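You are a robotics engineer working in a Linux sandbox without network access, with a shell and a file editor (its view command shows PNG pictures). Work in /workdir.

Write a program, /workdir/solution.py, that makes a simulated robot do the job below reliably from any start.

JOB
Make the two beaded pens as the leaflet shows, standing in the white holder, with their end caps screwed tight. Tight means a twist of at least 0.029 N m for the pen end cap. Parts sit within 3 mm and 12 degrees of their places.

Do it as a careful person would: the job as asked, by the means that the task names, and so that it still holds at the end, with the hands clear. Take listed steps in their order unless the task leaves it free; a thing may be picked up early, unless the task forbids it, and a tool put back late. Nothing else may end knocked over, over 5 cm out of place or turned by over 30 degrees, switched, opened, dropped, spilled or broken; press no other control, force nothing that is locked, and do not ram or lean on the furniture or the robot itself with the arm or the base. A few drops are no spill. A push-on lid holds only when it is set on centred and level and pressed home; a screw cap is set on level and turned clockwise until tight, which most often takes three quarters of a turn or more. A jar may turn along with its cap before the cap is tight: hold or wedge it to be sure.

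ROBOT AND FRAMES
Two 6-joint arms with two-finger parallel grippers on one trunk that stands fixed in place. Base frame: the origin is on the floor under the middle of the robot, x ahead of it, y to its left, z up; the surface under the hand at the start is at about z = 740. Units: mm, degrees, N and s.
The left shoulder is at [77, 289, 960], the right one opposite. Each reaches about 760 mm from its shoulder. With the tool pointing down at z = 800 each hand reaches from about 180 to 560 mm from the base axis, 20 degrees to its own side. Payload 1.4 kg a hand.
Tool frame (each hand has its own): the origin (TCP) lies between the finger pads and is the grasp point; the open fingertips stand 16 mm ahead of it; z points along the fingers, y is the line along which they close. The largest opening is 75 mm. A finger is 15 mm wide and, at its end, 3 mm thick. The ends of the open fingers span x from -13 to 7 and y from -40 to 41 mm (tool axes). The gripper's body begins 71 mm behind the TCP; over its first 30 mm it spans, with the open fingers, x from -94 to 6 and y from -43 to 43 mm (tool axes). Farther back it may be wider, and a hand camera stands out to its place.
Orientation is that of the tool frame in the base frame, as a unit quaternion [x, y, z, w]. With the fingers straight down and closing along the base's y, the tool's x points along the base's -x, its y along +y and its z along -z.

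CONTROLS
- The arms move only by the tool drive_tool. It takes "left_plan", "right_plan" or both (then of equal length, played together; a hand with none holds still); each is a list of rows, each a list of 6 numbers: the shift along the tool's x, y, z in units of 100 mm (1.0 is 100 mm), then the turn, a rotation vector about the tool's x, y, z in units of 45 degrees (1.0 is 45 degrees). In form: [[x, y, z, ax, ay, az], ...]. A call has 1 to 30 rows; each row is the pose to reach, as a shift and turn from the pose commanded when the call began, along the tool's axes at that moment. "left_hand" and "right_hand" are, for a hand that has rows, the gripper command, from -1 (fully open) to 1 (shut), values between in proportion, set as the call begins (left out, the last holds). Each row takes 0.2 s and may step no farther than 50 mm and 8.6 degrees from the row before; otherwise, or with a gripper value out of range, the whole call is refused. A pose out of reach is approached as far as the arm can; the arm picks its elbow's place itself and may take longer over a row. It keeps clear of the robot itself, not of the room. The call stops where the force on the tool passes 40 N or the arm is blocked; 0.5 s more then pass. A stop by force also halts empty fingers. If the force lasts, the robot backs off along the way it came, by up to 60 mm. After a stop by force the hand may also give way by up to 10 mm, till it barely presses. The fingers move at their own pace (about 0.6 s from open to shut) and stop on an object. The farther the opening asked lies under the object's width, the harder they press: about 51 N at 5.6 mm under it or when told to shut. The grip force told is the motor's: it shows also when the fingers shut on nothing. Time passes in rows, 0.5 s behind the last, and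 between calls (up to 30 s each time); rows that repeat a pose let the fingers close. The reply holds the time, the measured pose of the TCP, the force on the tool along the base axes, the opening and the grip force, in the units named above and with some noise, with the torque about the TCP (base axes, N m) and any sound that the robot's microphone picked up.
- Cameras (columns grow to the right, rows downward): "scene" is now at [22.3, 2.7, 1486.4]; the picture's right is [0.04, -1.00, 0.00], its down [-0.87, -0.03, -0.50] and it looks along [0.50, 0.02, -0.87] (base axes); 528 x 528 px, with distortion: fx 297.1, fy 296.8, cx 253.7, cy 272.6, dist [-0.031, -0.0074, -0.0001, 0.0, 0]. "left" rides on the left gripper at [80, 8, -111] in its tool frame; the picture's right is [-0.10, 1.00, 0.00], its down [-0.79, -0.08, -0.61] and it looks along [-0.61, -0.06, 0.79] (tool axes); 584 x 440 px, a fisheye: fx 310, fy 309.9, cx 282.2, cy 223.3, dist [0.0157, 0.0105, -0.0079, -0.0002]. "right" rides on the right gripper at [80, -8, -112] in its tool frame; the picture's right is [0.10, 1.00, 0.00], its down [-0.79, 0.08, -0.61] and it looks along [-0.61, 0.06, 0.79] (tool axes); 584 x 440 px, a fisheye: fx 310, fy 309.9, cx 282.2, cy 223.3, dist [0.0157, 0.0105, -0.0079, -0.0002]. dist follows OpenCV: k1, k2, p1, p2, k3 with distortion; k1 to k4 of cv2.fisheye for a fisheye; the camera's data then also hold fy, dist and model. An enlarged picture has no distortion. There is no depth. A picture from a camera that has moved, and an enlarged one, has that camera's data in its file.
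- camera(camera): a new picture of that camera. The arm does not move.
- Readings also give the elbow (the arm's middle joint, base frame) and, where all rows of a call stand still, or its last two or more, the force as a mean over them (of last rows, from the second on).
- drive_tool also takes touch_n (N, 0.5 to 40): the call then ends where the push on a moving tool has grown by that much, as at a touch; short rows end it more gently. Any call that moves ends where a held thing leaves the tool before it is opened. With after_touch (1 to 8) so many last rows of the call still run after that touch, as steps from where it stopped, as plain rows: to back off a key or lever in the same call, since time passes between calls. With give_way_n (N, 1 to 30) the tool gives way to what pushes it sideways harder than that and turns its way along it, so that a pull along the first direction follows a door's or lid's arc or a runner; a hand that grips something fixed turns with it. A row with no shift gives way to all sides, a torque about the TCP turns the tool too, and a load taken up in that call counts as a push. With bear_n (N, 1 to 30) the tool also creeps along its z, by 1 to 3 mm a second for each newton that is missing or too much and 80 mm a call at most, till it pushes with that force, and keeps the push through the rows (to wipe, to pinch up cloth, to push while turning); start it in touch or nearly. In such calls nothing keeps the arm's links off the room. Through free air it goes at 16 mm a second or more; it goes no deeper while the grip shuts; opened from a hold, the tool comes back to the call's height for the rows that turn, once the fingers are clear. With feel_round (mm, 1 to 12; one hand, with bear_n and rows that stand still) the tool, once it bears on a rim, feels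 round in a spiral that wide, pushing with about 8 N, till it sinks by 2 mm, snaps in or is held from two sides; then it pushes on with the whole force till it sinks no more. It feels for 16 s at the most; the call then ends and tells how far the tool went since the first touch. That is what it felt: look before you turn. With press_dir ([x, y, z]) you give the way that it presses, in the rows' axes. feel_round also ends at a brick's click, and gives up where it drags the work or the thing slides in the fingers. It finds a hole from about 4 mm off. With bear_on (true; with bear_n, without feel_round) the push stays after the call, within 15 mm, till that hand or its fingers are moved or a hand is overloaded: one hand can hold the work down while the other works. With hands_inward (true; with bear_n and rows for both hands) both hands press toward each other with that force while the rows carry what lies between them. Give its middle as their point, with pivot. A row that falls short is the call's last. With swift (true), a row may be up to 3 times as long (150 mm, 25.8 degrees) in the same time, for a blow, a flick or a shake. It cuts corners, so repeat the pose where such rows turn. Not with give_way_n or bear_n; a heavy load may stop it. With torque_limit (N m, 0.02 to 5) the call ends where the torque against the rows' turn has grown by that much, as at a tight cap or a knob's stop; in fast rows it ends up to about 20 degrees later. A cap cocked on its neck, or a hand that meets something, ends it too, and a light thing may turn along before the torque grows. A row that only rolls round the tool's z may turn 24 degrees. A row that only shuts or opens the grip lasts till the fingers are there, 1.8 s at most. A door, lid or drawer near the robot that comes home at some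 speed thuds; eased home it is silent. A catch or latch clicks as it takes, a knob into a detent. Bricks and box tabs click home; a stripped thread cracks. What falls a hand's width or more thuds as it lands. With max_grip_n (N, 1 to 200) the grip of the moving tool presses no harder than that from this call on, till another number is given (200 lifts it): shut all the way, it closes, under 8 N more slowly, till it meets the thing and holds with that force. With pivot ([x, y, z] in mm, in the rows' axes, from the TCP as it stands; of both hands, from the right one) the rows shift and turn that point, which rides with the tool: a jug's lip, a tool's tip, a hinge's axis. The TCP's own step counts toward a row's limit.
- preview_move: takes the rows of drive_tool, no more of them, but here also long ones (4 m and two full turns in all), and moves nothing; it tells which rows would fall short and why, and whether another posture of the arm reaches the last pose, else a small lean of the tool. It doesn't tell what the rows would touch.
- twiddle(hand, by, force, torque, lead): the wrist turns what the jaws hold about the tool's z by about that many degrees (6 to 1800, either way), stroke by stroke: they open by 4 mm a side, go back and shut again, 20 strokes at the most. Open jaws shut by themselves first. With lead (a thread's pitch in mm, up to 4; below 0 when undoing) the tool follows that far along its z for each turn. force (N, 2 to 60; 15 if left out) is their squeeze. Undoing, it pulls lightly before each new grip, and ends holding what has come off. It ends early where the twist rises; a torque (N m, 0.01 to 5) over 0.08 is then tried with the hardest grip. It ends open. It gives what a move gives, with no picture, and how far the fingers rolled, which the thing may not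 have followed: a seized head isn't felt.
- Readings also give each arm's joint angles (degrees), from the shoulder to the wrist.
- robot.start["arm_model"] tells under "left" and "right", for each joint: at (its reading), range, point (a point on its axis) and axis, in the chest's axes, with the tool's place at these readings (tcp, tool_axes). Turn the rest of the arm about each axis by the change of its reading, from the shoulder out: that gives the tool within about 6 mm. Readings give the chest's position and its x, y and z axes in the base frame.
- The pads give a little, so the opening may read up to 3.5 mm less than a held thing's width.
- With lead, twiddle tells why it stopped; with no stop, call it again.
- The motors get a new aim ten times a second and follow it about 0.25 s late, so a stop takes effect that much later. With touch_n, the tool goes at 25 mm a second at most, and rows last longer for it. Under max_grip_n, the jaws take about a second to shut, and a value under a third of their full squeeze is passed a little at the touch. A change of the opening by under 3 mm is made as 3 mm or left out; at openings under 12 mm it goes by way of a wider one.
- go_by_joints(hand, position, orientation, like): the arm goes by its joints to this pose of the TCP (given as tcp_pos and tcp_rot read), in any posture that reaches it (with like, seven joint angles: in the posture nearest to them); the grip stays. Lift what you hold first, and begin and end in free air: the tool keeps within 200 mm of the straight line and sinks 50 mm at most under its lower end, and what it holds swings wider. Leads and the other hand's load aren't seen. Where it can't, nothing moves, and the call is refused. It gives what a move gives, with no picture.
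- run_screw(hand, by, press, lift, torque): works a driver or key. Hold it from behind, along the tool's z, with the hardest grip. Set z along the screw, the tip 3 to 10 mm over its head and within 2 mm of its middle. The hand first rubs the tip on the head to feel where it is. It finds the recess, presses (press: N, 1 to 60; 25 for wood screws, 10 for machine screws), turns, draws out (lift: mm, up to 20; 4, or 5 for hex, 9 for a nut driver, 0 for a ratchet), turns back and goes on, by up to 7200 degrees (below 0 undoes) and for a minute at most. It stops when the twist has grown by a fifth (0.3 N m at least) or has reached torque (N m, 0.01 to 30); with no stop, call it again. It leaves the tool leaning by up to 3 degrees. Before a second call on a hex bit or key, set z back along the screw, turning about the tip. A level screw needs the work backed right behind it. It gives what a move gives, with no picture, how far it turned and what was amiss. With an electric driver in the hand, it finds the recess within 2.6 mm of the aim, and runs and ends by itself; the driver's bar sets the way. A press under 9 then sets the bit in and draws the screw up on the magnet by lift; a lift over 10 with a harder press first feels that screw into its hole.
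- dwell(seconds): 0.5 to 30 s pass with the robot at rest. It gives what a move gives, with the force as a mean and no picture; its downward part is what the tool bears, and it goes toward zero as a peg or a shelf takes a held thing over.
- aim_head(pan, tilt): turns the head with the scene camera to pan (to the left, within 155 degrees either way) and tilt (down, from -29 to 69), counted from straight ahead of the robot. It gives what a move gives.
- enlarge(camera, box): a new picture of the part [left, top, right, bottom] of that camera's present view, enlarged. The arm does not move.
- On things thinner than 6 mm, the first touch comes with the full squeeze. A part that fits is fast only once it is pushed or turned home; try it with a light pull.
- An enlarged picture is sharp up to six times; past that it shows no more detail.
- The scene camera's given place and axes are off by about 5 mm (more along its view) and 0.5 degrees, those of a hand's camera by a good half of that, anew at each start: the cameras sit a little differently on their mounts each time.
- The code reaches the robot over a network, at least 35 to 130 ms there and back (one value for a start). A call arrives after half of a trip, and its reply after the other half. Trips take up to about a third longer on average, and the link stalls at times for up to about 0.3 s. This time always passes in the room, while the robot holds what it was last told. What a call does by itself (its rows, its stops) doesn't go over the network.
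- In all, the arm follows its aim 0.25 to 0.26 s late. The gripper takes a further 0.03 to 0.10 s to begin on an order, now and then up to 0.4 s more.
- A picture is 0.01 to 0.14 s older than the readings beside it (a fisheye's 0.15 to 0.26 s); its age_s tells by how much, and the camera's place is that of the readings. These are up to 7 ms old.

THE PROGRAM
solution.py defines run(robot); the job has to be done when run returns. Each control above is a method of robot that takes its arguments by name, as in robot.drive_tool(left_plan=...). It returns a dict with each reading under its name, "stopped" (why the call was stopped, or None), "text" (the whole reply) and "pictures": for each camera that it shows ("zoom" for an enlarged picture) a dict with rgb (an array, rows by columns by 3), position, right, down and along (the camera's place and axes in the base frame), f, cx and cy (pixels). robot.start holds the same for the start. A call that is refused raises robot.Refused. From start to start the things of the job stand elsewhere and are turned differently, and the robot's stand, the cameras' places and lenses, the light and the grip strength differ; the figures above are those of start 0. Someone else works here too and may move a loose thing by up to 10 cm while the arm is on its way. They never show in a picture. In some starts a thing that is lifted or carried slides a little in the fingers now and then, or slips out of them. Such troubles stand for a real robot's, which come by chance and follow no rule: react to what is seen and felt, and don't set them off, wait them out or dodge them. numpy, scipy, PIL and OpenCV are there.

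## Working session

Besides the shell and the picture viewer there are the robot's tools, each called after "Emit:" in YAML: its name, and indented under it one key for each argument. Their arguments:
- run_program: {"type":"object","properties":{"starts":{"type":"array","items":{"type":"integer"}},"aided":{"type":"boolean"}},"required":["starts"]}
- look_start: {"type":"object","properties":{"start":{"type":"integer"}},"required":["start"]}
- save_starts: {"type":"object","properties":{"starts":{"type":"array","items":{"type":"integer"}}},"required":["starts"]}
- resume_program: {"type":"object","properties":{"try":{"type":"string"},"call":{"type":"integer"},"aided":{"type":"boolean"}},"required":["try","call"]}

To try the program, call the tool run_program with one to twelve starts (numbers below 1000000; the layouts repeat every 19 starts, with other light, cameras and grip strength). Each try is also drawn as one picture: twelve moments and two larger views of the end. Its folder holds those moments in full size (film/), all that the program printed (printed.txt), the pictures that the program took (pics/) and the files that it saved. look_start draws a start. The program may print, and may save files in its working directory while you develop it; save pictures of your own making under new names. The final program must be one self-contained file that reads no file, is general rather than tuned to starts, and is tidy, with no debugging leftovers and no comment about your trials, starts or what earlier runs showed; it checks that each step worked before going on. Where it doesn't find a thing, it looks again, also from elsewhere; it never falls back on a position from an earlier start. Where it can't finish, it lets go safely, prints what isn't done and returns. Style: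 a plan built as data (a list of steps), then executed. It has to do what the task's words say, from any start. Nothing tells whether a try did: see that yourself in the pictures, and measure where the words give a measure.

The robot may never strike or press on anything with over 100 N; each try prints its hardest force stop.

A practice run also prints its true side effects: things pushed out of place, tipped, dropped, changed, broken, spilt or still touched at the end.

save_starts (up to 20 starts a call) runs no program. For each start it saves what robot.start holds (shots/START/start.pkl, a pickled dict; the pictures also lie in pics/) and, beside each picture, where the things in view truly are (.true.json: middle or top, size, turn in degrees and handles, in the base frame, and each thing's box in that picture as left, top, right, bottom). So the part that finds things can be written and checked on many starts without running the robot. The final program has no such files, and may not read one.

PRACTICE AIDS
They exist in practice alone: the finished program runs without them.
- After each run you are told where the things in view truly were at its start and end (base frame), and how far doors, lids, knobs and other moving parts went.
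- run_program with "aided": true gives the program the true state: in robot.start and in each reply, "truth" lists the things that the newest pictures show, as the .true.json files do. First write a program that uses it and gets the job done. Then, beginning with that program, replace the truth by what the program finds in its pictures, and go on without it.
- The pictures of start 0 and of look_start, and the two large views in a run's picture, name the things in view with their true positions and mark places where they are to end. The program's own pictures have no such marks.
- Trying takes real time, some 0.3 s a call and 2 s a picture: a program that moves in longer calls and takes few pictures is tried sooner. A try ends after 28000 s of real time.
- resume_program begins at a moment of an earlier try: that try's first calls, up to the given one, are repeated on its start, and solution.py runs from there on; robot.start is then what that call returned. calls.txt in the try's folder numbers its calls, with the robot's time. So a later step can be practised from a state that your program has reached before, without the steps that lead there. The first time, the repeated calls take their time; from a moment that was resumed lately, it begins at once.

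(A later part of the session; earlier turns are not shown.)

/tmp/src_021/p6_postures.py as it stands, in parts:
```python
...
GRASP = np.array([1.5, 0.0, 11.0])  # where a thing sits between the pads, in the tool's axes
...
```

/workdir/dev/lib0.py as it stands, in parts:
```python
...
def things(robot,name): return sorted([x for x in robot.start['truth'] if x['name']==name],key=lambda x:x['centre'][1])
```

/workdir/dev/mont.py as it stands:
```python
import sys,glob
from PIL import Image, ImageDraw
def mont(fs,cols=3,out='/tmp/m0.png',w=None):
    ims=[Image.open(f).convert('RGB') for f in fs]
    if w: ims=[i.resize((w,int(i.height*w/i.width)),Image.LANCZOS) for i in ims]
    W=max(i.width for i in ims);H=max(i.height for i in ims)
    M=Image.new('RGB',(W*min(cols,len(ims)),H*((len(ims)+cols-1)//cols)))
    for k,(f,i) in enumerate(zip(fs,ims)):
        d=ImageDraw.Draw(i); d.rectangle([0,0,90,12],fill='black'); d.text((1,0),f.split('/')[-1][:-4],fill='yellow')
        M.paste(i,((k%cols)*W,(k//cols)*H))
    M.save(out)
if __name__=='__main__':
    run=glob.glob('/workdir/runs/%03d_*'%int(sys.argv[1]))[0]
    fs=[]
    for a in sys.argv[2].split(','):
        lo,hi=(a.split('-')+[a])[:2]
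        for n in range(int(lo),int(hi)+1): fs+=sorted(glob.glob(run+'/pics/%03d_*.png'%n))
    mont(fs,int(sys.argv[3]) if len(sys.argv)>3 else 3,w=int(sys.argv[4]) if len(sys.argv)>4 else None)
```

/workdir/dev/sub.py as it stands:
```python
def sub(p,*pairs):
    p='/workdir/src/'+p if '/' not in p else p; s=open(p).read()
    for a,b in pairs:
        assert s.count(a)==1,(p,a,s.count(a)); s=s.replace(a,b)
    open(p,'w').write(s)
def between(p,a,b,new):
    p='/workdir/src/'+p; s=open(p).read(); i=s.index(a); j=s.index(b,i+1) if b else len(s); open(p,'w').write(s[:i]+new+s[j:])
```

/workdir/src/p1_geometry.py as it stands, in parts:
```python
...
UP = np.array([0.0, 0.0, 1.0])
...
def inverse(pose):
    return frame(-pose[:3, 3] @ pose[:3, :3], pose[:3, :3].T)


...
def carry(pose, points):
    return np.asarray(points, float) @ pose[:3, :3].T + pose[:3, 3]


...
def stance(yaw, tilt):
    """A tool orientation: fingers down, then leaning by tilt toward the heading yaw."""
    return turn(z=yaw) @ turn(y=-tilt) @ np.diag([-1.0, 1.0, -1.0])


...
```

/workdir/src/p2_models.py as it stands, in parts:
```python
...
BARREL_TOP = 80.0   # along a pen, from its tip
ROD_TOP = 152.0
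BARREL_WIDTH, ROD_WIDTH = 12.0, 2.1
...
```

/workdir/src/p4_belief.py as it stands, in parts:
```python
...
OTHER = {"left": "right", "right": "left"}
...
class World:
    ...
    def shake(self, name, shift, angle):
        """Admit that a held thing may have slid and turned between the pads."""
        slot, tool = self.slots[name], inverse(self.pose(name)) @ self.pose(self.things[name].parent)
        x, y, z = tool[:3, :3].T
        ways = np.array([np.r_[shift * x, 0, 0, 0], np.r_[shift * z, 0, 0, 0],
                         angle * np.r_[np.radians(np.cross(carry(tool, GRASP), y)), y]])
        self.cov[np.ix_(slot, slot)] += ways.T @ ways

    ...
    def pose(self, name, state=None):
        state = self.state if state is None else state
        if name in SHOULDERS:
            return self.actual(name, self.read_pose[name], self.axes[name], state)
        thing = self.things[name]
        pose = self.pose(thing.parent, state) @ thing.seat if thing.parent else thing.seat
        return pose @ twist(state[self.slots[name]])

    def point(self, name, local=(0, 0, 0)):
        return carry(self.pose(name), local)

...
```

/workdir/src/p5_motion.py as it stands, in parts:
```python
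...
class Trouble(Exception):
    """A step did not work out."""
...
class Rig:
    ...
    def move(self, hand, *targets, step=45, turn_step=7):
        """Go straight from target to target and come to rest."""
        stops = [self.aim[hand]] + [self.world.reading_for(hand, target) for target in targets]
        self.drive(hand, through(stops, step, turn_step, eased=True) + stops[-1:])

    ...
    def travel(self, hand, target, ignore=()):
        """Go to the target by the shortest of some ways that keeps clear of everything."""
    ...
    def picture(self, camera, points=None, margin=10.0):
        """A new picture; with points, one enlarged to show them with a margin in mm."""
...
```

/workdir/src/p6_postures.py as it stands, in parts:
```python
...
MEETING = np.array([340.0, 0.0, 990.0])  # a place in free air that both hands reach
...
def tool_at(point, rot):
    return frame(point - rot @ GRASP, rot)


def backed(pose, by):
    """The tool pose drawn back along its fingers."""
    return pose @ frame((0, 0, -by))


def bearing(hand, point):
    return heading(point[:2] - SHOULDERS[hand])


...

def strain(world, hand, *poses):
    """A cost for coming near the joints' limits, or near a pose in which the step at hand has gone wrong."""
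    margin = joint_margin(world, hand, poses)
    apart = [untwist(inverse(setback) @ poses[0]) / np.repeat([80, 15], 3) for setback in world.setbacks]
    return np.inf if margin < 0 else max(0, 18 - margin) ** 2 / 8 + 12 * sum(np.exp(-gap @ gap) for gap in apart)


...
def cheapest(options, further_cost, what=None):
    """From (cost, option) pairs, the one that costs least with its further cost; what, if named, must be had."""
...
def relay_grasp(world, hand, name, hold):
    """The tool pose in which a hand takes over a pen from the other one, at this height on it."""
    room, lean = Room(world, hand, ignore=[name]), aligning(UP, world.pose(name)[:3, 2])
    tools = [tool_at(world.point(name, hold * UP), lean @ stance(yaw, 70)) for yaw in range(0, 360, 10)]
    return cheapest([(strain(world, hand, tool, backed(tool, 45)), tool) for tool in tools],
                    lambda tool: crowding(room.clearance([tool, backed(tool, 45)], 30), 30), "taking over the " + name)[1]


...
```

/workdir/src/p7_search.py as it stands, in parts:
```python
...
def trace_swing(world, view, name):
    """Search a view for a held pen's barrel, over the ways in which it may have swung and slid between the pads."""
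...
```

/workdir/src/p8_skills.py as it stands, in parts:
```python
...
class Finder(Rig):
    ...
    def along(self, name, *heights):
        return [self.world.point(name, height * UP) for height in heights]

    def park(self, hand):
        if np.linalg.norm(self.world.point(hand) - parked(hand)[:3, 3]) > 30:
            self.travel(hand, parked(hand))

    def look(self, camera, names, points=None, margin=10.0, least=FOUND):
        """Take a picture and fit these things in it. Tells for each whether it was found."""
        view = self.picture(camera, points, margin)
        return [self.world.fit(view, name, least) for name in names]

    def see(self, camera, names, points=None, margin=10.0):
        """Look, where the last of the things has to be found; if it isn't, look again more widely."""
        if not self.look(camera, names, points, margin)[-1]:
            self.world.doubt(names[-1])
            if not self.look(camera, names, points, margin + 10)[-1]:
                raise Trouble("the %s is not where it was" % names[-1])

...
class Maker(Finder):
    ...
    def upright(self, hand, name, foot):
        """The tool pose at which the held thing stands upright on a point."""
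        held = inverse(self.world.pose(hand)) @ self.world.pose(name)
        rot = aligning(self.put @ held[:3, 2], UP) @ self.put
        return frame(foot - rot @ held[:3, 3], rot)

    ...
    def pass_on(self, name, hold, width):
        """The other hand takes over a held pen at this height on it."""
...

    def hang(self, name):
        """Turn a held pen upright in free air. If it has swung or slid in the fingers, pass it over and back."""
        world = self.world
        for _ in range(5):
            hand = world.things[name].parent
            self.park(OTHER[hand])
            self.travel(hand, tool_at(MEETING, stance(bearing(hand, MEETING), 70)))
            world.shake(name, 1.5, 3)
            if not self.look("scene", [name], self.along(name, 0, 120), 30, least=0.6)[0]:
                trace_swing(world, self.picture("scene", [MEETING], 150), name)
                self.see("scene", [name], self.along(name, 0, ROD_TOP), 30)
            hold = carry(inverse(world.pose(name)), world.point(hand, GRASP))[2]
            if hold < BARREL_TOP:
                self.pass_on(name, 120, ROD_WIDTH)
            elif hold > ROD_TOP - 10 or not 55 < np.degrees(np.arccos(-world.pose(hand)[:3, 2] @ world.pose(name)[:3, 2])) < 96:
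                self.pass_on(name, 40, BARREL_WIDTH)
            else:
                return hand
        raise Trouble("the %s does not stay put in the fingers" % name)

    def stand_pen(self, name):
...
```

```bash
cd /workdir; cat > /tmp/e4.py <<'E'
exec(open('/workdir/dev/sub.py').read())
between('p8_skills.py','            hold = carry(inverse(world.pose(name)), world.point(hand, GRASP))[2]','        raise Trouble("the %s does not stay','''            tool = inverse(world.pose(name)) @ world.pose(hand)
            hold, tilt = carry(tool, GRASP)[2], np.degrees(np.arctan2(-tool[2, 0], -tool[2, 2]))
            if hold < BARREL_TOP:
                self.pass_on(name, 120, ROD_WIDTH)
            elif hold < ROD_TOP - 10 and 55 < tilt < 96:
                return hand
            else:
                self.move(hand, tool_at(MEETING, stance(bearing(hand, MEETING), np.clip(tilt, 35, 80))))
                self.pass_on(name, np.clip(hold - 85, 22, 40), BARREL_WIDTH)
''')
sub('p6_postures.py',('''    tools = [tool_at(world.point(name, hold * UP), lean @ stance(yaw, 70)) for yaw in range(0, 360, 10)]
    return cheapest([(strain(world, hand, tool, backed(tool, 45)), tool) for tool in tools],
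''','''    tools = [(tilt - 70, tool_at(world.point(name, hold * UP), lean @ stance(yaw, tilt)))
             for yaw in range(0, 360, 10) for tilt in (70, 80)]
    return cheapest([(cost + strain(world, hand, tool, backed(tool, 45)), tool) for cost, tool in tools],
'''))
E
python3 /tmp/e4.py; python3 - <<'E'
exec(open('/workdir/src/p1_geometry.py').read())
for t in (-20,0,70,100):
    tool=stance(33,t); print(t,np.degrees(np.arctan2(-tool[2, 0], -tool[2, 2])))
E
python3 dev/build.py x10 runs/026_start90/ck_328.pkl
```

```text
-20 -20.0
0 -0.0
70 70.0
100 100.0
```

Emit:
resume_program:
  try: "runs/026_start90"
  call: 342
  aided: true

```text
start 90: the program ran to its end; ended at 561 s after 55 calls; force stops 0; side effects: none; picture: runs/028_start90/film.png
truly, at the start (base frame, mm): pen holder middle [501.0, 84.0, 760.0], turned 45.0 degrees; beadable pen middle [323.0, 57.0, 764.0], turned -103.0 degrees; round bead middle [467.0, 305.0, 769.0], turned -98.0 degrees; faceted bead middle [460.0, -185.0, 769.0], turned -103.0 degrees; flower bead middle [400.0, 260.0, 774.0], turned -98.0 degrees; round bead middle [543.0, -92.0, 769.0], turned -103.0 degrees; beadable pen middle [366.0, 48.0, 764.0], turned -103.0 degrees; round bead middle [518.0, -199.0, 769.0], turned -103.0 degrees; star bead middle [485.0, -78.0, 774.0], turned -103.0 degrees; faceted bead middle [459.0, 251.0, 769.0], turned -98.0 degrees; round bead middle [415.0, 368.0, 769.0], turned -98.0 degrees; pen end cap middle [408.0, 314.0, 769.0], turned -98.0 degrees; pen end cap middle [531.0, -146.0, 769.0], turned -103.0 degrees; pin board middle [437.0, 309.0, 754.0], turned -98.0 degrees; pen rest middle [345.0, 55.0, 752.0], turned -103.0 degrees; cube bead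 middle [475.0, 360.0, 768.0], turned -98.0 degrees
truly, at the end (base frame, mm): pen holder middle [502.0, 85.0, 760.0], turned 45.0 degrees; beadable pen middle [529.0, 112.0, 822.0], turned -28.0 degrees; round bead middle [530.0, 111.0, 833.0], turned -159.0 degrees; faceted bead middle [529.0, 111.0, 847.0], turned -73.0 degrees; flower bead middle [530.0, 110.0, 866.0], turned 143.0 degrees; round bead middle [529.0, 110.0, 885.0], turned -107.0 degrees; beadable pen middle [473.0, 56.0, 822.0], turned 173.0 degrees; round bead middle [518.0, -199.0, 769.0], turned -103.0 degrees; star bead middle [485.0, -78.0, 774.0], turned -103.0 degrees; faceted bead middle [459.0, 251.0, 769.0], turned -98.0 degrees; round bead middle [415.0, 368.0, 769.0], turned -98.0 degrees; pen end cap middle [529.0, 110.0, 898.0], turned 142.0 degrees; pen end cap middle [531.0, -146.0, 769.0], turned -103.0 degrees; pen rest middle [345.0, 55.0, 752.0], turned -102.0 degrees; heart bead middle [472.0, -132.0, 774.0], turned -103.0 degrees; pin board middle [501.0, -139.0, 754.0], turned -103.0 degrees
('stand_pen', 'teal pen') True
```

```bash
cd /workdir; cut -c1-200 runs/028_start90/log.txt; python3 - <<'E'
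import sys; sys.path.insert(0,'/workdir/dev')
from mont import mont
import glob
mont(sorted(glob.glob('/workdir/runs/028_start90/ov_*.jpg'))[:12],4,w=400)
E
```

```text
328  491.1 left 102
329  492.6 play left 3 {'max_grip_n': 200, 'left_hand': 1.0} at [463.3  66.8 924.8] err [ 0.2 -0.1 -0.2] 0.4 F [0.3, 0.7, -0.4] w 1.0 58.6  
329  492.6 == stand_pen teal pen
329  492.6 == hang teal pen
329  492.6 == park right
330  494.6 play left 7  at [334.6   8.4 990.8] err [ 1.34  1.21 -4.39] 0.3 F [0.3, -0.3, -1.0] w 1.0 58.9  
331  494.6    fit scene teal pen FAIL 0.12 [-14.44   1.76  -1.93  -0.14   4.16  -0.06]
331  494.6       held teal pen true-belief [ 45.8 -53.3  -5.6] tilt true 65 belief 0
333  494.6    fit scene teal pen OK 0.83 [-0.68  1.75  1.17  0.49 -0.15  0.03]
333  494.6       held teal pen true-belief [-3.8 -1.6  6. ] tilt true 65 belief 63
334  497.5 play left 9  at [336.2   4.4 999.7] err [-0.27  0.84 -0.03] 0.5 F [-1.0, 1.1, -0.3] w 1.0 59.5  
334  497.5 == pass_on teal pen
335  498.5 play right 1 {'max_grip_n': 200, 'right_hand': 0.2} at [ 358.4 -343.3 1068.9] err [-0.7 -0.2  0.6] 0.3 F [-0.3, 0.6, -0.7] w 29.6 0.2  
336  502.9 play right 19  at [335.  -73.9 908. ] err [-1.5  -1.68  0.26] 0.4 F [0.4, -0.3, -1.5] w 29.6 0.0  
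337  502.9    fit right right OK 0.72 [ 0.75 -0.1  -0.85  0.02  0.   -0.06]
337  502.9    fit right teal pen OK 0.86 [ 6.7   0.51  1.45  0.08 -2.68 -0.01]
337  502.9       held teal pen true-belief [-0.2 -3.9  6. ] tilt true 31 belief 30
338  505.1 play right 7  at [368.1 -50.6 895.7] err [-1.45 -0.8  -0.42] 0.4 F [-0.8, -0.4, 0.4] w 29.6 0.0  
339  506.3 play right 3  at [371.  -48.2 894.6] err [-2.05 -1.15 -0.95] 0.5 F [-1.5, -0.2, 0.4] w 29.6 0.1  
340  506.3    fit right teal pen OK 0.89 [ 3.15  1.05  2.95 -0.88 -0.19  0.14]
340  506.3       held teal pen true-belief [-1.3 -5.7  3.5] tilt true 31 belief 31
341  507.6 play right 3  at [372.4 -46.  897.9] err [-1.4  -0.24 -1.23] 0.5 F [-0.9, -0.1, -0.5] w 29.6 0.0  
342  507.6    fit right teal pen OK 0.89 [ 0.08 -0.12  0.09 -0.32 -0.09 -0.06]
342  507.6       held teal pen true-belief [-1.3 -5.6  3.4] tilt true 31 belief 31
342  507.6 == seize right teal pen
343  509.2 play right 3 {'max_grip_n': 200, 'right_hand': 1.0} at [372.3 -46.3 898.6] err [-1.4  -0.44 -0.63] 0.7 F [-0.7, 0.6, 0.3] w 10.5 59.0  
344  510.2 play left 1 {'max_grip_n': 200, 'left_hand': 0.49} at [ 337.3    4.7 1000.8] err [0.03 0.44 0.47] 0.6 F [-0.3, -0.3, 0.4] w 19.0 0.2  
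345  511.3 play left 3  at [ 318.4   24.3 1034.7] err [-0.55  0.26 -2.04] 0.1 F [-0.2, 0.0, -0.6] w 19.0 0.0  
345  511.3 == park left
346  514.7 play left 14  at [ 355.4  340.9 1067.1] err [-1.72 -0.37 -2.53] 0.2 F [-0.3, 0.2, -1.1] w 19.0 0.0  
347  516.9 play right 8  at [335.2  -9.5 993.6] err [ 0.38 -2.05 -2.7 ] 0.7 F [-0.2, 0.0, -0.7] w 10.5 58.8  
348  516.9    fit scene teal pen OK 0.77 [ 1.57  0.49 -1.16 -1.   -1.19  0.03]
348  516.9       held teal pen true-belief [-0.8 -5.8  3.2] tilt true 2 belief 2
348  516.9 == pass_on teal pen
349  518.0 play left 1 {'max_grip_n': 200, 'left_hand': 0.46} at [ 355.4  340.9 1067.3] err [-1.21 -0.16 -1.67] 0.1 F [-0.6, -0.5, -0.7] w 19.0 0.2  
351  524.5 play left 27  at [ 349.6   54.1 1085.6] err [0.42 1.93 0.86] 0.7 F [-0.8, -0.2, -1.0] w 19.0 0.1  
352  524.5    fit left left OK 0.58 [ 0.61 -0.03 -0.14  0.05  0.01 -0.03]
352  524.5    fit left teal pen OK 0.94 [-1.4   0.36  4.78  0.5   0.88  0.06]
352  524.5       held teal pen true-belief [-0.9 -6.4  0.8] tilt true 2 belief 2
353  526.7 play left 7  at [ 343.7   13.9 1075.9] err [0.55 0.65 0.2 ] 0.2 F [0.5, -0.2, 0.0] w 19.0 0.0  
354  527.9 play left 3  at [ 342.9   10.6 1074.2] err [ 0.88  0.8  -0.19] 0.2 F [0.4, -0.2, -0.2] w 19.0 0.0  
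355  527.9    fit left teal pen OK 0.94 [-1.49 -0.99  2.18  0.13 -0.25 -0.02]
355  527.9       held teal pen true-belief [-0.5 -5.9 -0.4] tilt true 2 belief 2
356  529.3 play left 3  at [ 341.6   11.3 1074.3] err [ 0.77  0.82 -1.64] 0.2 F [1.4, 0.7, 0.1] w 19.0 0.1  
357  529.3    fit left teal pen OK 0.88 [-0.59 -0.57  0.03 -0.04  0.02 -0.04]
357  529.3       held teal pen true-belief [-0.4 -5.8 -0.5] tilt true 2 belief 2
357  529.3 == seize left teal pen
358  530.8 play left 3 {'max_grip_n': 200, 'left_hand': 1.0} at [ 341.5   11.6 1074.3] err [ 0.77  0.92 -1.64] 0.2 F [-0.7, -0.1, -0.6] w 1.0 58.9  
359  531.8 play right 1 {'max_grip_n': 200, 'right_hand': 0.24} at [335.   -8.6 995.9] err [ 0.37 -0.74 -0.49] 0.4 F [0.2, -0.1, 0.0] w 28.6 0.1  
360  533.0 play right 3  at [ 308.3  -37.8 1015.7] err [2.13 1.33 3.94] 0.9 F [1.8, 1.8, -0.1] w 28.6 0.1  
360  533.0 == park right
361  536.9 play right 16  at [ 356.6 -341.2 1069.2] err [-0.4   0.78 -0.4 ] 0.3 F [0.2, -0.1, 0.7] w 28.6 0.1  
362  540.2 play left 14  at [334.9   7.4 996.3] err [ 0.39  0.71 -0.67] 0.2 F [0.4, -0.6, 0.8] w 1.0 58.7  
363  540.2    fit scene teal pen OK 0.92 [-2.22  0.81 -1.82  0.35 -0.1  -0.07]
363  540.2       held teal pen true-belief [ 2.1 -6.  -2.7] tilt true 1 belief 0
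364  542.4 play left 7  at [458.9  68.4 925.5] err [-3.23 -1.41  0.04] 0.5 F [-0.9, 0.4, 0.6] w 1.0 58.7  
365  546.1 play right 15  at [400.2 -13.4 912.8] err [ 0.23 -2.04  1.43] 0.7 F [-1.4, -0.4, -0.1] w 28.6 0.0  
366  546.1    fit right holder OK 0.76 [-0.83  0.55 -2.28 -0.02  0.45  0.06]
367  546.1    fit left teal pen OK 0.97 [-0.46  0.15  0.72  0.3   0.09  0.01]
367  546.1       held teal pen true-belief [  3.7 -11.3  -2.5] tilt true 0 belief 0
368  546.1    fit right holder OK 0.87 [ 1.71  0.9  -0.24  0.26 -0.2   0.11]
368  546.1    fit right teal pen OK 0.85 [ 1.64 -0.05 -2.3   0.11  0.2   0.01]
368  546.1       held teal pen true-belief [  2.4 -10.5  -0.3] tilt true 0 belief 0
369  546.1    fit left teal pen OK 0.89 [ 0.11  0.08  0.32 -0.31  0.02  0.01]
369  546.1       held teal pen true-belief [  2.2 -10.8  -0.2] tilt true 0 belief 0
370  548.9 play left 5  at [461.6  70.  916.7] err [ 0.85 -1.58  2.53] 0.4 F [0.2, 1.0, 0.3] w 1.0 59.5  
371  548.9    fit right holder OK 0.87 [ 0.07  0.19  0.03  0.13 -0.05  0.04]
371  548.9    fit right teal pen OK 0.85 [ 0.75  0.06 -0.41  0.04 -0.08  0.06]
371  548.9       held teal pen true-belief [  2.4 -10.8  -0.4] tilt true 0 belief 0
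372  548.9    fit left teal pen OK 0.86 [ 0.24  0.01  0.07 -0.08 -0.06 -0.  ]
372  548.9       held teal pen true-belief [  1.9 -10.6  -0.2] tilt true 0 belief 0
373  551.2 play left 4  at [458.9  73.3 908.5] err [ 0.81 -0.59  1.5 ] 0.4 F [0.1, -0.1, 1.9] w 1.0 59.4  
374  552.1 play left 2  at [458.7  72.6 907.2] err [-0.06 -0.07  0.1 ] 0.1 F [-0.5, -0.2, -0.1] w 1.0 59.2  
375  553.1 play left 2  at [459.8  72.2 908.5] err [-0.32  0.35 -0.45] 0.2 F [0.5, 0.4, 0.7] w 1.0 59.1  
376  553.1    fit right holder OK 0.89 [ 0.22  0.01 -0.14 -0.   -0.01  0.02]
376  553.1    fit right teal pen OK 0.89 [-0.01  0.02 -0.79 -0.05  0.07 -0.06]
376  553.1       held teal pen true-belief [  2.5 -10.2   0.2] tilt true 0 belief 0
377  553.1    fit left teal pen OK 0.89 [ 0.23  0.03  0.01 -0.03 -0.06  0.  ]
377  553.1       held teal pen true-belief [  2.  -10.1   0.7] tilt true 0 belief 0
378  555.5 play left 5  at [461.5  71.6 901. ] err [ 1.38 -0.25  1.55] 0.3 F [0.3, -0.8, 0.3] w 1.0 58.6  
379  557.0 play left 5  at [459.9  71.6 892.7] err [ 1.55 -0.35  1.95] 0.3 F [0.1, -0.4, -0.1] w 1.0 58.4  
380  558.6 play left 5  at [459.8  71.9 883.2] err [ 1.55 -0.15  1.15] 0.2 F [0.5, 0.3, 0.3] w 1.0 59.6  
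381  559.5 play left 1 {'max_grip_n': 200, 'left_hand': 0.2} at [460.5  71.9 884.1] err [ 2.25 -0.15  2.05] 0.5 F [-0.4, 0.1, 0.1] w 30.3 0.0  
381  559.5 == land teal pen holder
382  560.7 play left 3  at [426.4  91.2 899.1] err [ 2.64 -2.23 -0.45] 0.2 F [0.6, -1.0, -0.3] w 30.3 0.1  
383  560.7    fit right holder OK 0.86 [-0.07 -0.15 -0.05 -0.05  0.05 -0.04]
383  560.7    fit right teal pen OK 0.98 [-0.09 -0.2   0.18 -0.1  -0.12 -0.  ]
383  560.7 CHECKPOINT stand_pen teal pen
```

View /tmp/m0.png

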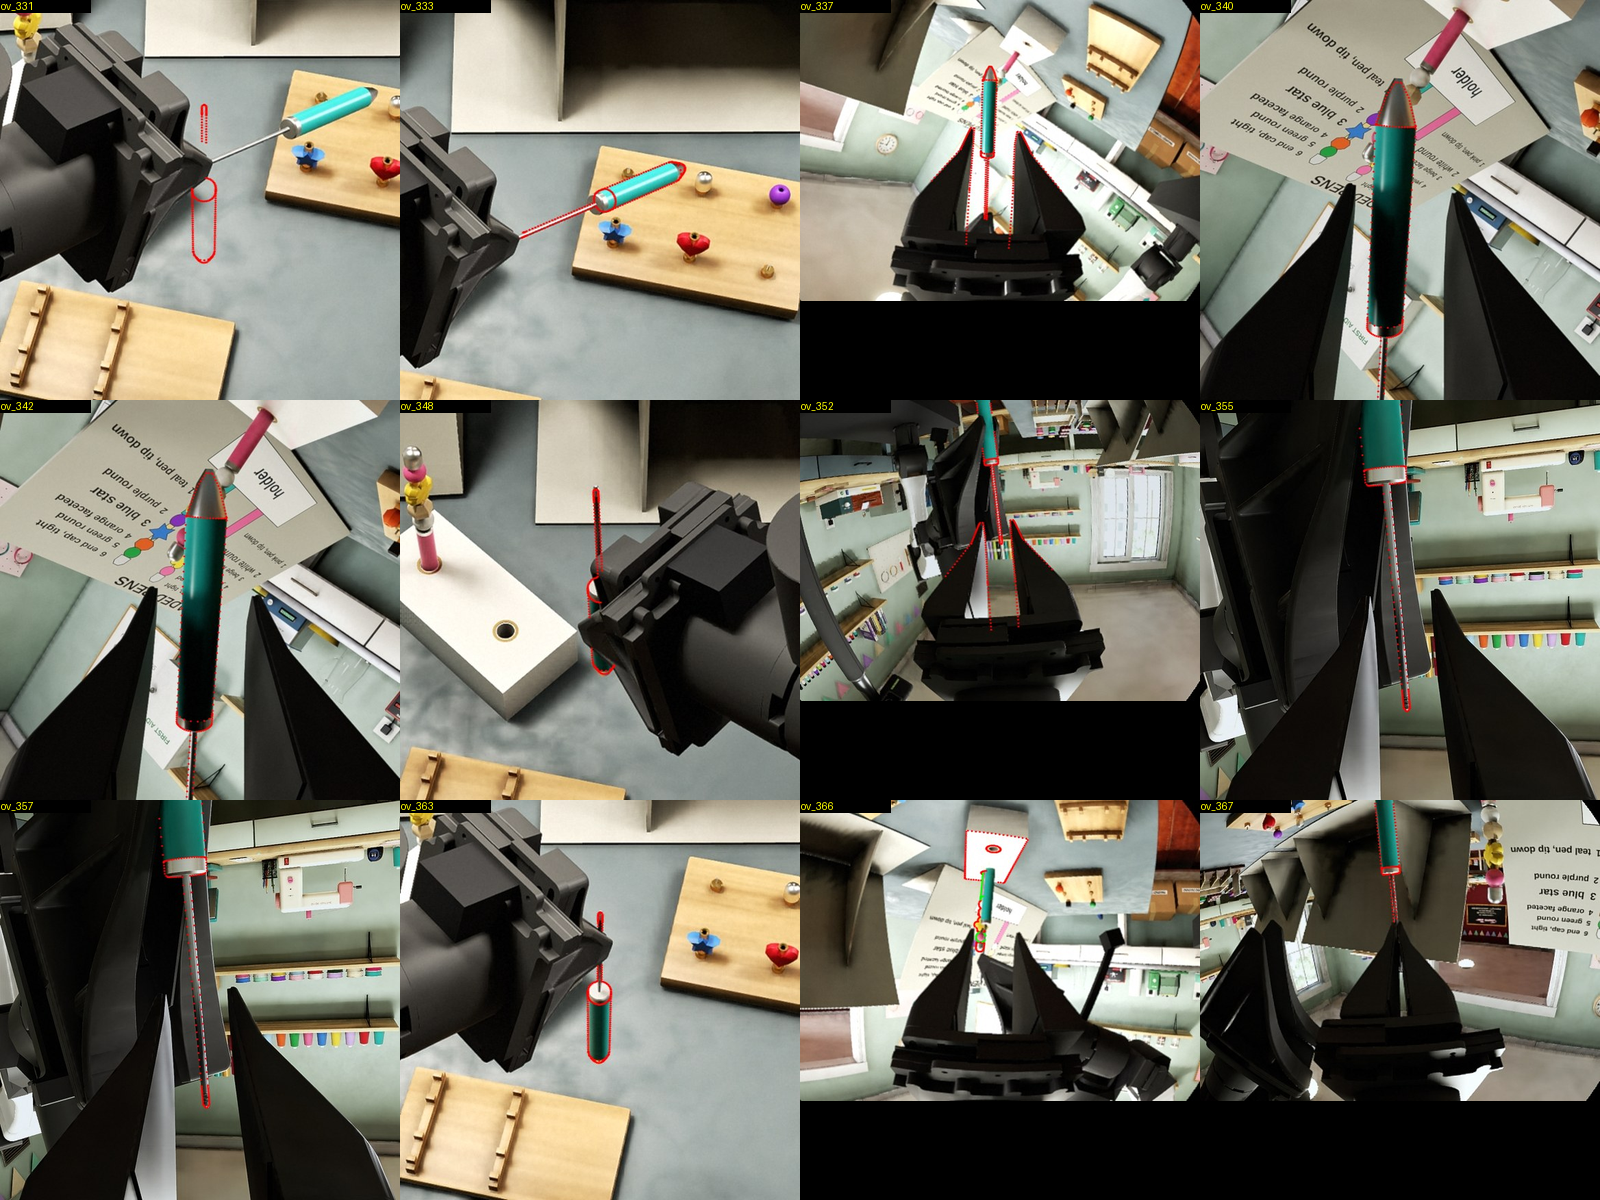

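```bash
cd /workdir; cat > /tmp/e5.py <<'E'
exec(open('/workdir/dev/sub.py').read())
between('p8_skills.py','    def hang(self','        raise Trouble("the %s does not stay','''    def hang(self, name):
        """Turn a held pen upright in free air. If it has swung or slid in the fingers, pass it over and back."""
        world = self.world
        for _ in range(5):
            hand = world.things[name].parent
            self.park(OTHER[hand])
            self.travel(hand, at_meeting(hand, 70))
            if grip_on(world, name)[0] < BARREL_TOP:
                self.pass_on(name, 120, ROD_WIDTH)
                continue
            world.shake(name, 1.5, 3)
            if not self.look("scene", [name], self.along(name, 0, 120), 30, least=0.6)[0]:
                trace_swing(world, self.picture("scene", [MEETING], 150), name)
                self.see("scene", [name], self.along(name, 0, ROD_TOP), 30)
            hold, tilt = grip_on(world, name)
            if hold < ROD_TOP - 10 and 55 < tilt < 96:
                return hand
            self.move(hand, at_meeting(hand, np.clip(tilt, 35, 80)))
            self.pass_on(name, np.clip(hold - 85, 22, 40), BARREL_WIDTH)
''')
sub('p6_postures.py',('''def strain(''','''def at_meeting(hand, tilt):
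    return tool_at(MEETING, stance(bearing(hand, MEETING), tilt))


def grip_on(world, name):
    """The height at which a pen is held, and the tool's tilt at which it hangs upright."""
    tool = inverse(world.pose(name)) @ world.pose(world.things[name].parent)
    return carry(tool, GRASP)[2], np.degrees(np.arctan2(-tool[2, 0], -tool[2, 2]))


def strain('''))
E
python3 /tmp/e5.py; python3 dev/build.py x8; (python3 dev/fake.py 6 13 > /tmp/f1.txt 2>&1 & python3 dev/fake.py 7 4 > /tmp/f2.txt 2>&1; wait); cat /tmp/f1.txt /tmp/f2.txt
```

```text
Both pens are made.
6 margin 9 calls 270 pics 98 sim 540 cpu 28  [('screwing the cap of the teal pen', 44)]
Both pens are made.
13 margin 6 calls 296 pics 102 sim 570 cpu 37  [('the teal pen', 25), ('screwing the cap of the teal pen', 31)]
Both pens are made.
7 margin 3 calls 280 pics 98 sim 559 cpu 33  [('screwing the cap of the teal pen', 34)]
stand_pen / teal pen: no free way for the right arm
Both pens are made.
4 margin 11 calls 291 pics 99 sim 573 cpu 38  [('screwing the cap of the teal pen', 28)]
```

```bash
cd /workdir; ls; wc -l src/*; cat /tmp/fake/log4.txt | grep -n -i "no free" 
```

```text
dev
pics
runs
shots
solution.py
src
start0
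  138 src/p1_geometry.py
  113 src/p2_models.py
  199 src/p3_vision.py
  253 src/p4_belief.py
  213 src/p5_motion.py
  205 src/p6_postures.py
  146 src/p7_search.py
  477 src/p8_skills.py
   50 src/p9_plan.py
 1794 total
244:146  293.2 TROUBLE no free way for the right arm
```

```bash
cd /workdir; cat src/p5_motion.py
```

```text
# ---------------------------------------------------------------- moving the arms

JOINT_RANGE = np.array([(-148, 173), (-88, 118), (30, 175), (-88, 88), (2, 178), (-118, 118)])
EMPTY = 0.4  # an opening under which the fingers hold nothing
TRUNK = block((-200, 170), (-420, 420), (600, 885))
HAND_BALLS = np.array(  # x, y, z, radius in the tool's axes: body, motor, wrist, camera and strut
    [(x, y, -86, 17) for x in (-79, -55, -31, -7) for y in (-30, 0, 30)]
    + [(-44, 0, -122, 36), (-44, 0, -166, 44), (87, 0, -120, 15), (64, 0, -122, 9), (42, 0, -124, 9),
       (18, 0, -126, 9)] + [(x, y, -71, 0) for x in (-94, 8) for y in range(-43, 44, 17)])
FINGER_POINTS = np.array([(x, y, z) for z in np.r_[16:-15:-5, -22:-72:-7]
                          for x0, x1, thick in [[np.interp(-z, -np.array(FINGER)[:, 0], np.array(FINGER)[:, k])
                                                 for k in (1, 2, 3)]]
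                          for x in np.linspace(x0, x1, 4) for y in (0, thick)])


class Trouble(Exception):
    """A step did not work out."""


def joint_margin(world, hand, poses):
    """How far the joints stay from their ends at these tool poses."""
    angles = [joint_angles(hand, pose) for pose in poses]
    if any(some is None for some in angles):
        return -90
    readings = angles - world.state[world.slots[hand + " joints"]]
    return min((readings - JOINT_RANGE[:, 0]).min(), (JOINT_RANGE[:, 1] - readings).min())


def parked(hand):
    yaw = 8 if hand == "left" else -8
    return frame((*SHOULDERS[hand] + turn(z=yaw)[:2, 0] * 300, 1070), stance(yaw, 40))


def shifted(pose, by):
    return frame(pose[:3, 3] + by, pose[:3, :3])


def through(stops, step, turn_step, eased=False):
    """Poses on the straight ways from stop to stop; eased ways start and end slowly."""
    poses = []
    for start, end in zip(stops, stops[1:]):
        rotation, way = untwist(inverse(start) @ end)[3:], end[:3, 3] - start[:3, 3]
        count = int(max(np.linalg.norm(way) / step, np.linalg.norm(rotation) / turn_step) * (1 + 0.6 * eased)) + 1
        shares = np.arange(1, count + 1) / count
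        poses += [frame(start[:3, 3] + way * k, start[:3, :3] @ turn(*rotation * k))
                  for k in (np.sin(shares * np.pi / 2) ** 2 if eased else shares)]
    return poses


def arm_balls(world, hand, pose, opening):
    """Balls (x, y, z, radius) that stand for the hand, the wrist and the forearm."""
    pad = FINGER_POINTS + [0, opening / 2, 0]
    balls = np.r_[HAND_BALLS, np.pad(np.r_[pad, pad * [1, -1, 1]], ((0, 0), (0, 1)))]
    balls[:, :3] = carry(pose, balls[:, :3])
    angles = joint_angles(hand, pose)
    if angles is None:
        return balls
    axes = world.joint_axes(hand, angles)
    return np.r_[balls, np.c_[np.linspace(axes[2][0], axes[3][0], 6), np.full(6, 46)]]


class Room:
    """What one arm has to keep clear of, as things stand now."""

    def __init__(self, world, hand, ignore=(), other=None):
        """other: the other hand's pose and opening, if they are to be different; if ignored, it is parked."""
        self.world, self.hand, mate = world, hand, OTHER[hand]
        pose, opening = other or ((parked(mate), 75) if mate in ignore else (world.pose(mate), world.opening[mate]))
        self.other = arm_balls(world, mate, pose, opening)
        self.other = self.other[self.other[:, 3] > 0]
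        self.mate = [solid.placed(pose) for solid in fingers(round(opening))]
        self.load, self.bodies = np.zeros((0, 3)), [TRUNK]
        for name, thing in world.things.items():
            if name in ignore or not thing.solids:
                continue
            if hand in world.lineage(name):
                place = inverse(world.pose(hand)) @ world.pose(name)
                for points in (carry(place, solid.points) for solid in thing.solids):
                    self.load = np.r_[self.load, points[::1 + len(points) // 12], np.linspace(points[0], points[-1], 7)]
            else:
                self.bodies += [solid.placed(place) for place in [world.pose(name)] for solid in thing.solids]

    def clearance(self, poses, opening, enough=30.0):
        """The least gap at these tool poses. Bulky parts count as nearer than they are."""
        balls = np.vstack([np.r_[arm_balls(self.world, self.hand, pose, opening),
                                 np.pad(carry(pose, self.load), ((0, 0), (0, 1)))] for pose in poses])
        centres, radii = balls[:, :3], balls[:, 3] + 5 * (balls[:, 3] > 0)
        gap = min(enough, (centres[:, 2] - radii).min() - TABLE,
                  (cdist(centres, self.other[:, :3]) - radii[:, None] - 1.2 * self.other[:, 3]).min())
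        for solid in self.bodies + self.mate:
            near = np.linalg.norm(centres - solid.middle, axis=1) - radii < solid.radius + gap
            if near.any():
                gap = min(gap, (solid.distance(centres[near]) - radii[near]).min())
        return gap


class Rig:
    """The robot's controls, in terms of true poses."""

    def __init__(self, robot):
        self.robot, self.world, self.reply = robot, World(robot.start), robot.start
        self.lenses = {camera: View(camera, picture) for camera, picture in robot.start["pictures"].items()}
        self.aim = dict(self.world.read_pose)  # the poses last commanded, as the arms would read them

    def play(self, hand, poses, **options):
        """Drive through poses, given as the arm reads them. Tells if it got through without a stop."""
        world = self.world
        for first in range(0, len(poses), 24):
            back, batch = inverse(self.aim[hand]), poses[first:first + 24]
            rows = [untwist(back @ pose) / np.repeat([100, 45], 3) for pose in batch]
            self.reply = self.robot.drive_tool(**{hand + "_plan": np.array(rows).tolist()}, **options)
            world.take_readings(self.reply)
            lag = np.linalg.norm(batch[-1][:3, 3] - world.read_pose[hand][:3, 3])
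            if self.reply["stopped"] or "out of reach" in self.reply["text"] and lag > 10:
                self.aim[hand] = world.read_pose[hand]
                return False
            self.aim[hand] = batch[-1]
        return True

    def drive(self, hand, poses, **options):
        """Play poses that have to be reached, with what the hand holds."""
        through_it = self.play(hand, poses, **options)
        for name in self.world.borne(hand):
            if self.world.opening[hand] < EMPTY:
                raise Trouble("the %s slipped out" % name)
        if not through_it:
            raise Trouble("the %s arm was stopped" % hand)
        if np.linalg.norm(self.aim[hand][:3, 3] - self.world.read_pose[hand][:3, 3]) > 18:
            raise Trouble("the %s arm is held up" % hand)

    def move(self, hand, *targets, step=45, turn_step=7):
        """Go straight from target to target and come to rest."""
        stops = [self.aim[hand]] + [self.world.reading_for(hand, target) for target in targets]
        self.drive(hand, through(stops, step, turn_step, eased=True) + stops[-1:])

    def nudge(self, hand, by, step=3):
        """Shift the command slowly."""
        end = shifted(self.aim[hand], by)
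        self.drive(hand, through([self.aim[hand], end], step, 7) + [end])

    def creep(self, hand, point, goal, axes, within, step=12, tries=5):
        """Bring a point that rides with the hand to the goal, within bounds along the axes. Tells if it got there.

        The joints stick and every move scatters, so only what is clearly off is corrected.
        """
        local = carry(inverse(self.world.pose(hand)), point)
        for count in range(tries + 1):
            miss = (goal - self.world.point(hand, local)) @ axes
            if count == tries or (np.abs(miss) < within).all():
                return (np.abs(miss) < within).all()
            self.nudge(hand, axes @ np.clip(miss * (2 * np.abs(miss) > within), -step, step))

    def grip(self, hand, opening, force=200):
        """Set the fingers; tells the opening at which they came to rest."""
        self.play(hand, [self.aim[hand]] * (3 if opening == 0 else 1), max_grip_n=force,
                  **{hand + "_hand": 1 - 2 * opening / 75})
        return self.world.opening[hand]

    def travel(self, hand, target, ignore=()):
        """Go to the target by the shortest of some ways that keeps clear of everything."""
        start, room, opening = self.world.pose(hand), Room(self.world, hand, ignore), self.world.opening[hand]
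        wanted = min(20, 0.8 * room.clearance([start, target], opening))
        margin = min(2, joint_margin(self.world, hand, [start, target]) - 0.5)

        def aloft(pose, height, back):
            inward = unit(np.r_[SHOULDERS[hand] - pose[:2, 3], 0])
            return shifted(pose, max(0, height - pose[2, 3]) * UP + back * inward)

        def length(stops):
            return sum(np.linalg.norm(b[:3, 3] - a[:3, 3]) + 10 for a, b in zip(stops, stops[1:]))

        ways = [[start, target]] + [[start, aloft(start, height, leave), aloft(target, height, come), target]
                                    for height in (810, 850, 890, 930, 970, 1020)
                                    for leave in (0, 60, 130) for come in (0, 60, 130)]
        best = (-np.inf, None)
        for stops in sorted(ways, key=length):
            poses = through(stops, 14, 5)
            if joint_margin(self.world, hand, poses) > margin:
                gap = room.clearance(poses, opening)
                midway = [pose for pose in poses if min(np.linalg.norm(pose[:3, 3] - end[:3, 3])
                                                        for end in (start, target)) > 50]
                spare = min(gap - wanted, room.clearance(midway, opening) - 18 if midway else 0)
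                if spare > best[0] and gap > min(2, wanted - 6):
                    best = (spare, stops)
                if spare >= 0:
                    break
        if best[1] is None:
            raise Trouble("no free way for the %s arm" % hand)
        self.move(hand, *best[1][1:])
        lag = untwist(inverse(self.aim[hand]) @ self.world.read_pose[hand])
        self.aim[hand] = self.aim[hand] @ twist(lag * (0.3 if np.linalg.norm(lag) < 8 else 1))  # allow for sag

    def picture(self, camera, points=None, margin=10.0):
        """A new picture; with points, one enlarged to show them with a margin in mm."""
        world = self.world
        if points is None:
            view = View(camera, self.robot.camera(camera=camera)["pictures"][camera])
        else:
            whole = self.lenses[camera]
            local = carry(inverse(world.pose(camera + " camera")), points)
            px = whole.pixels(local)
            half = np.ptp(px, axis=0).max() / 2 + margin * whole.focal[0] / np.linalg.norm(local, axis=1).min()
            half = np.clip(half, 45, 200)
            middle = np.clip((px.min(0) + px.max(0)) / 2, half, whole.size - half)
            box = [int(edge) for edge in np.r_[middle - half, middle + half]]
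            view = View(camera, self.robot.enlarge(camera=camera, box=box)["pictures"]["zoom"])
        if camera in SHOULDERS:
            world.take_pose(camera, view.read_pose @ inverse(world.things[camera + " camera"].seat))
        else:
            world.things["scene camera"].seat = view.read_pose
        return view
```

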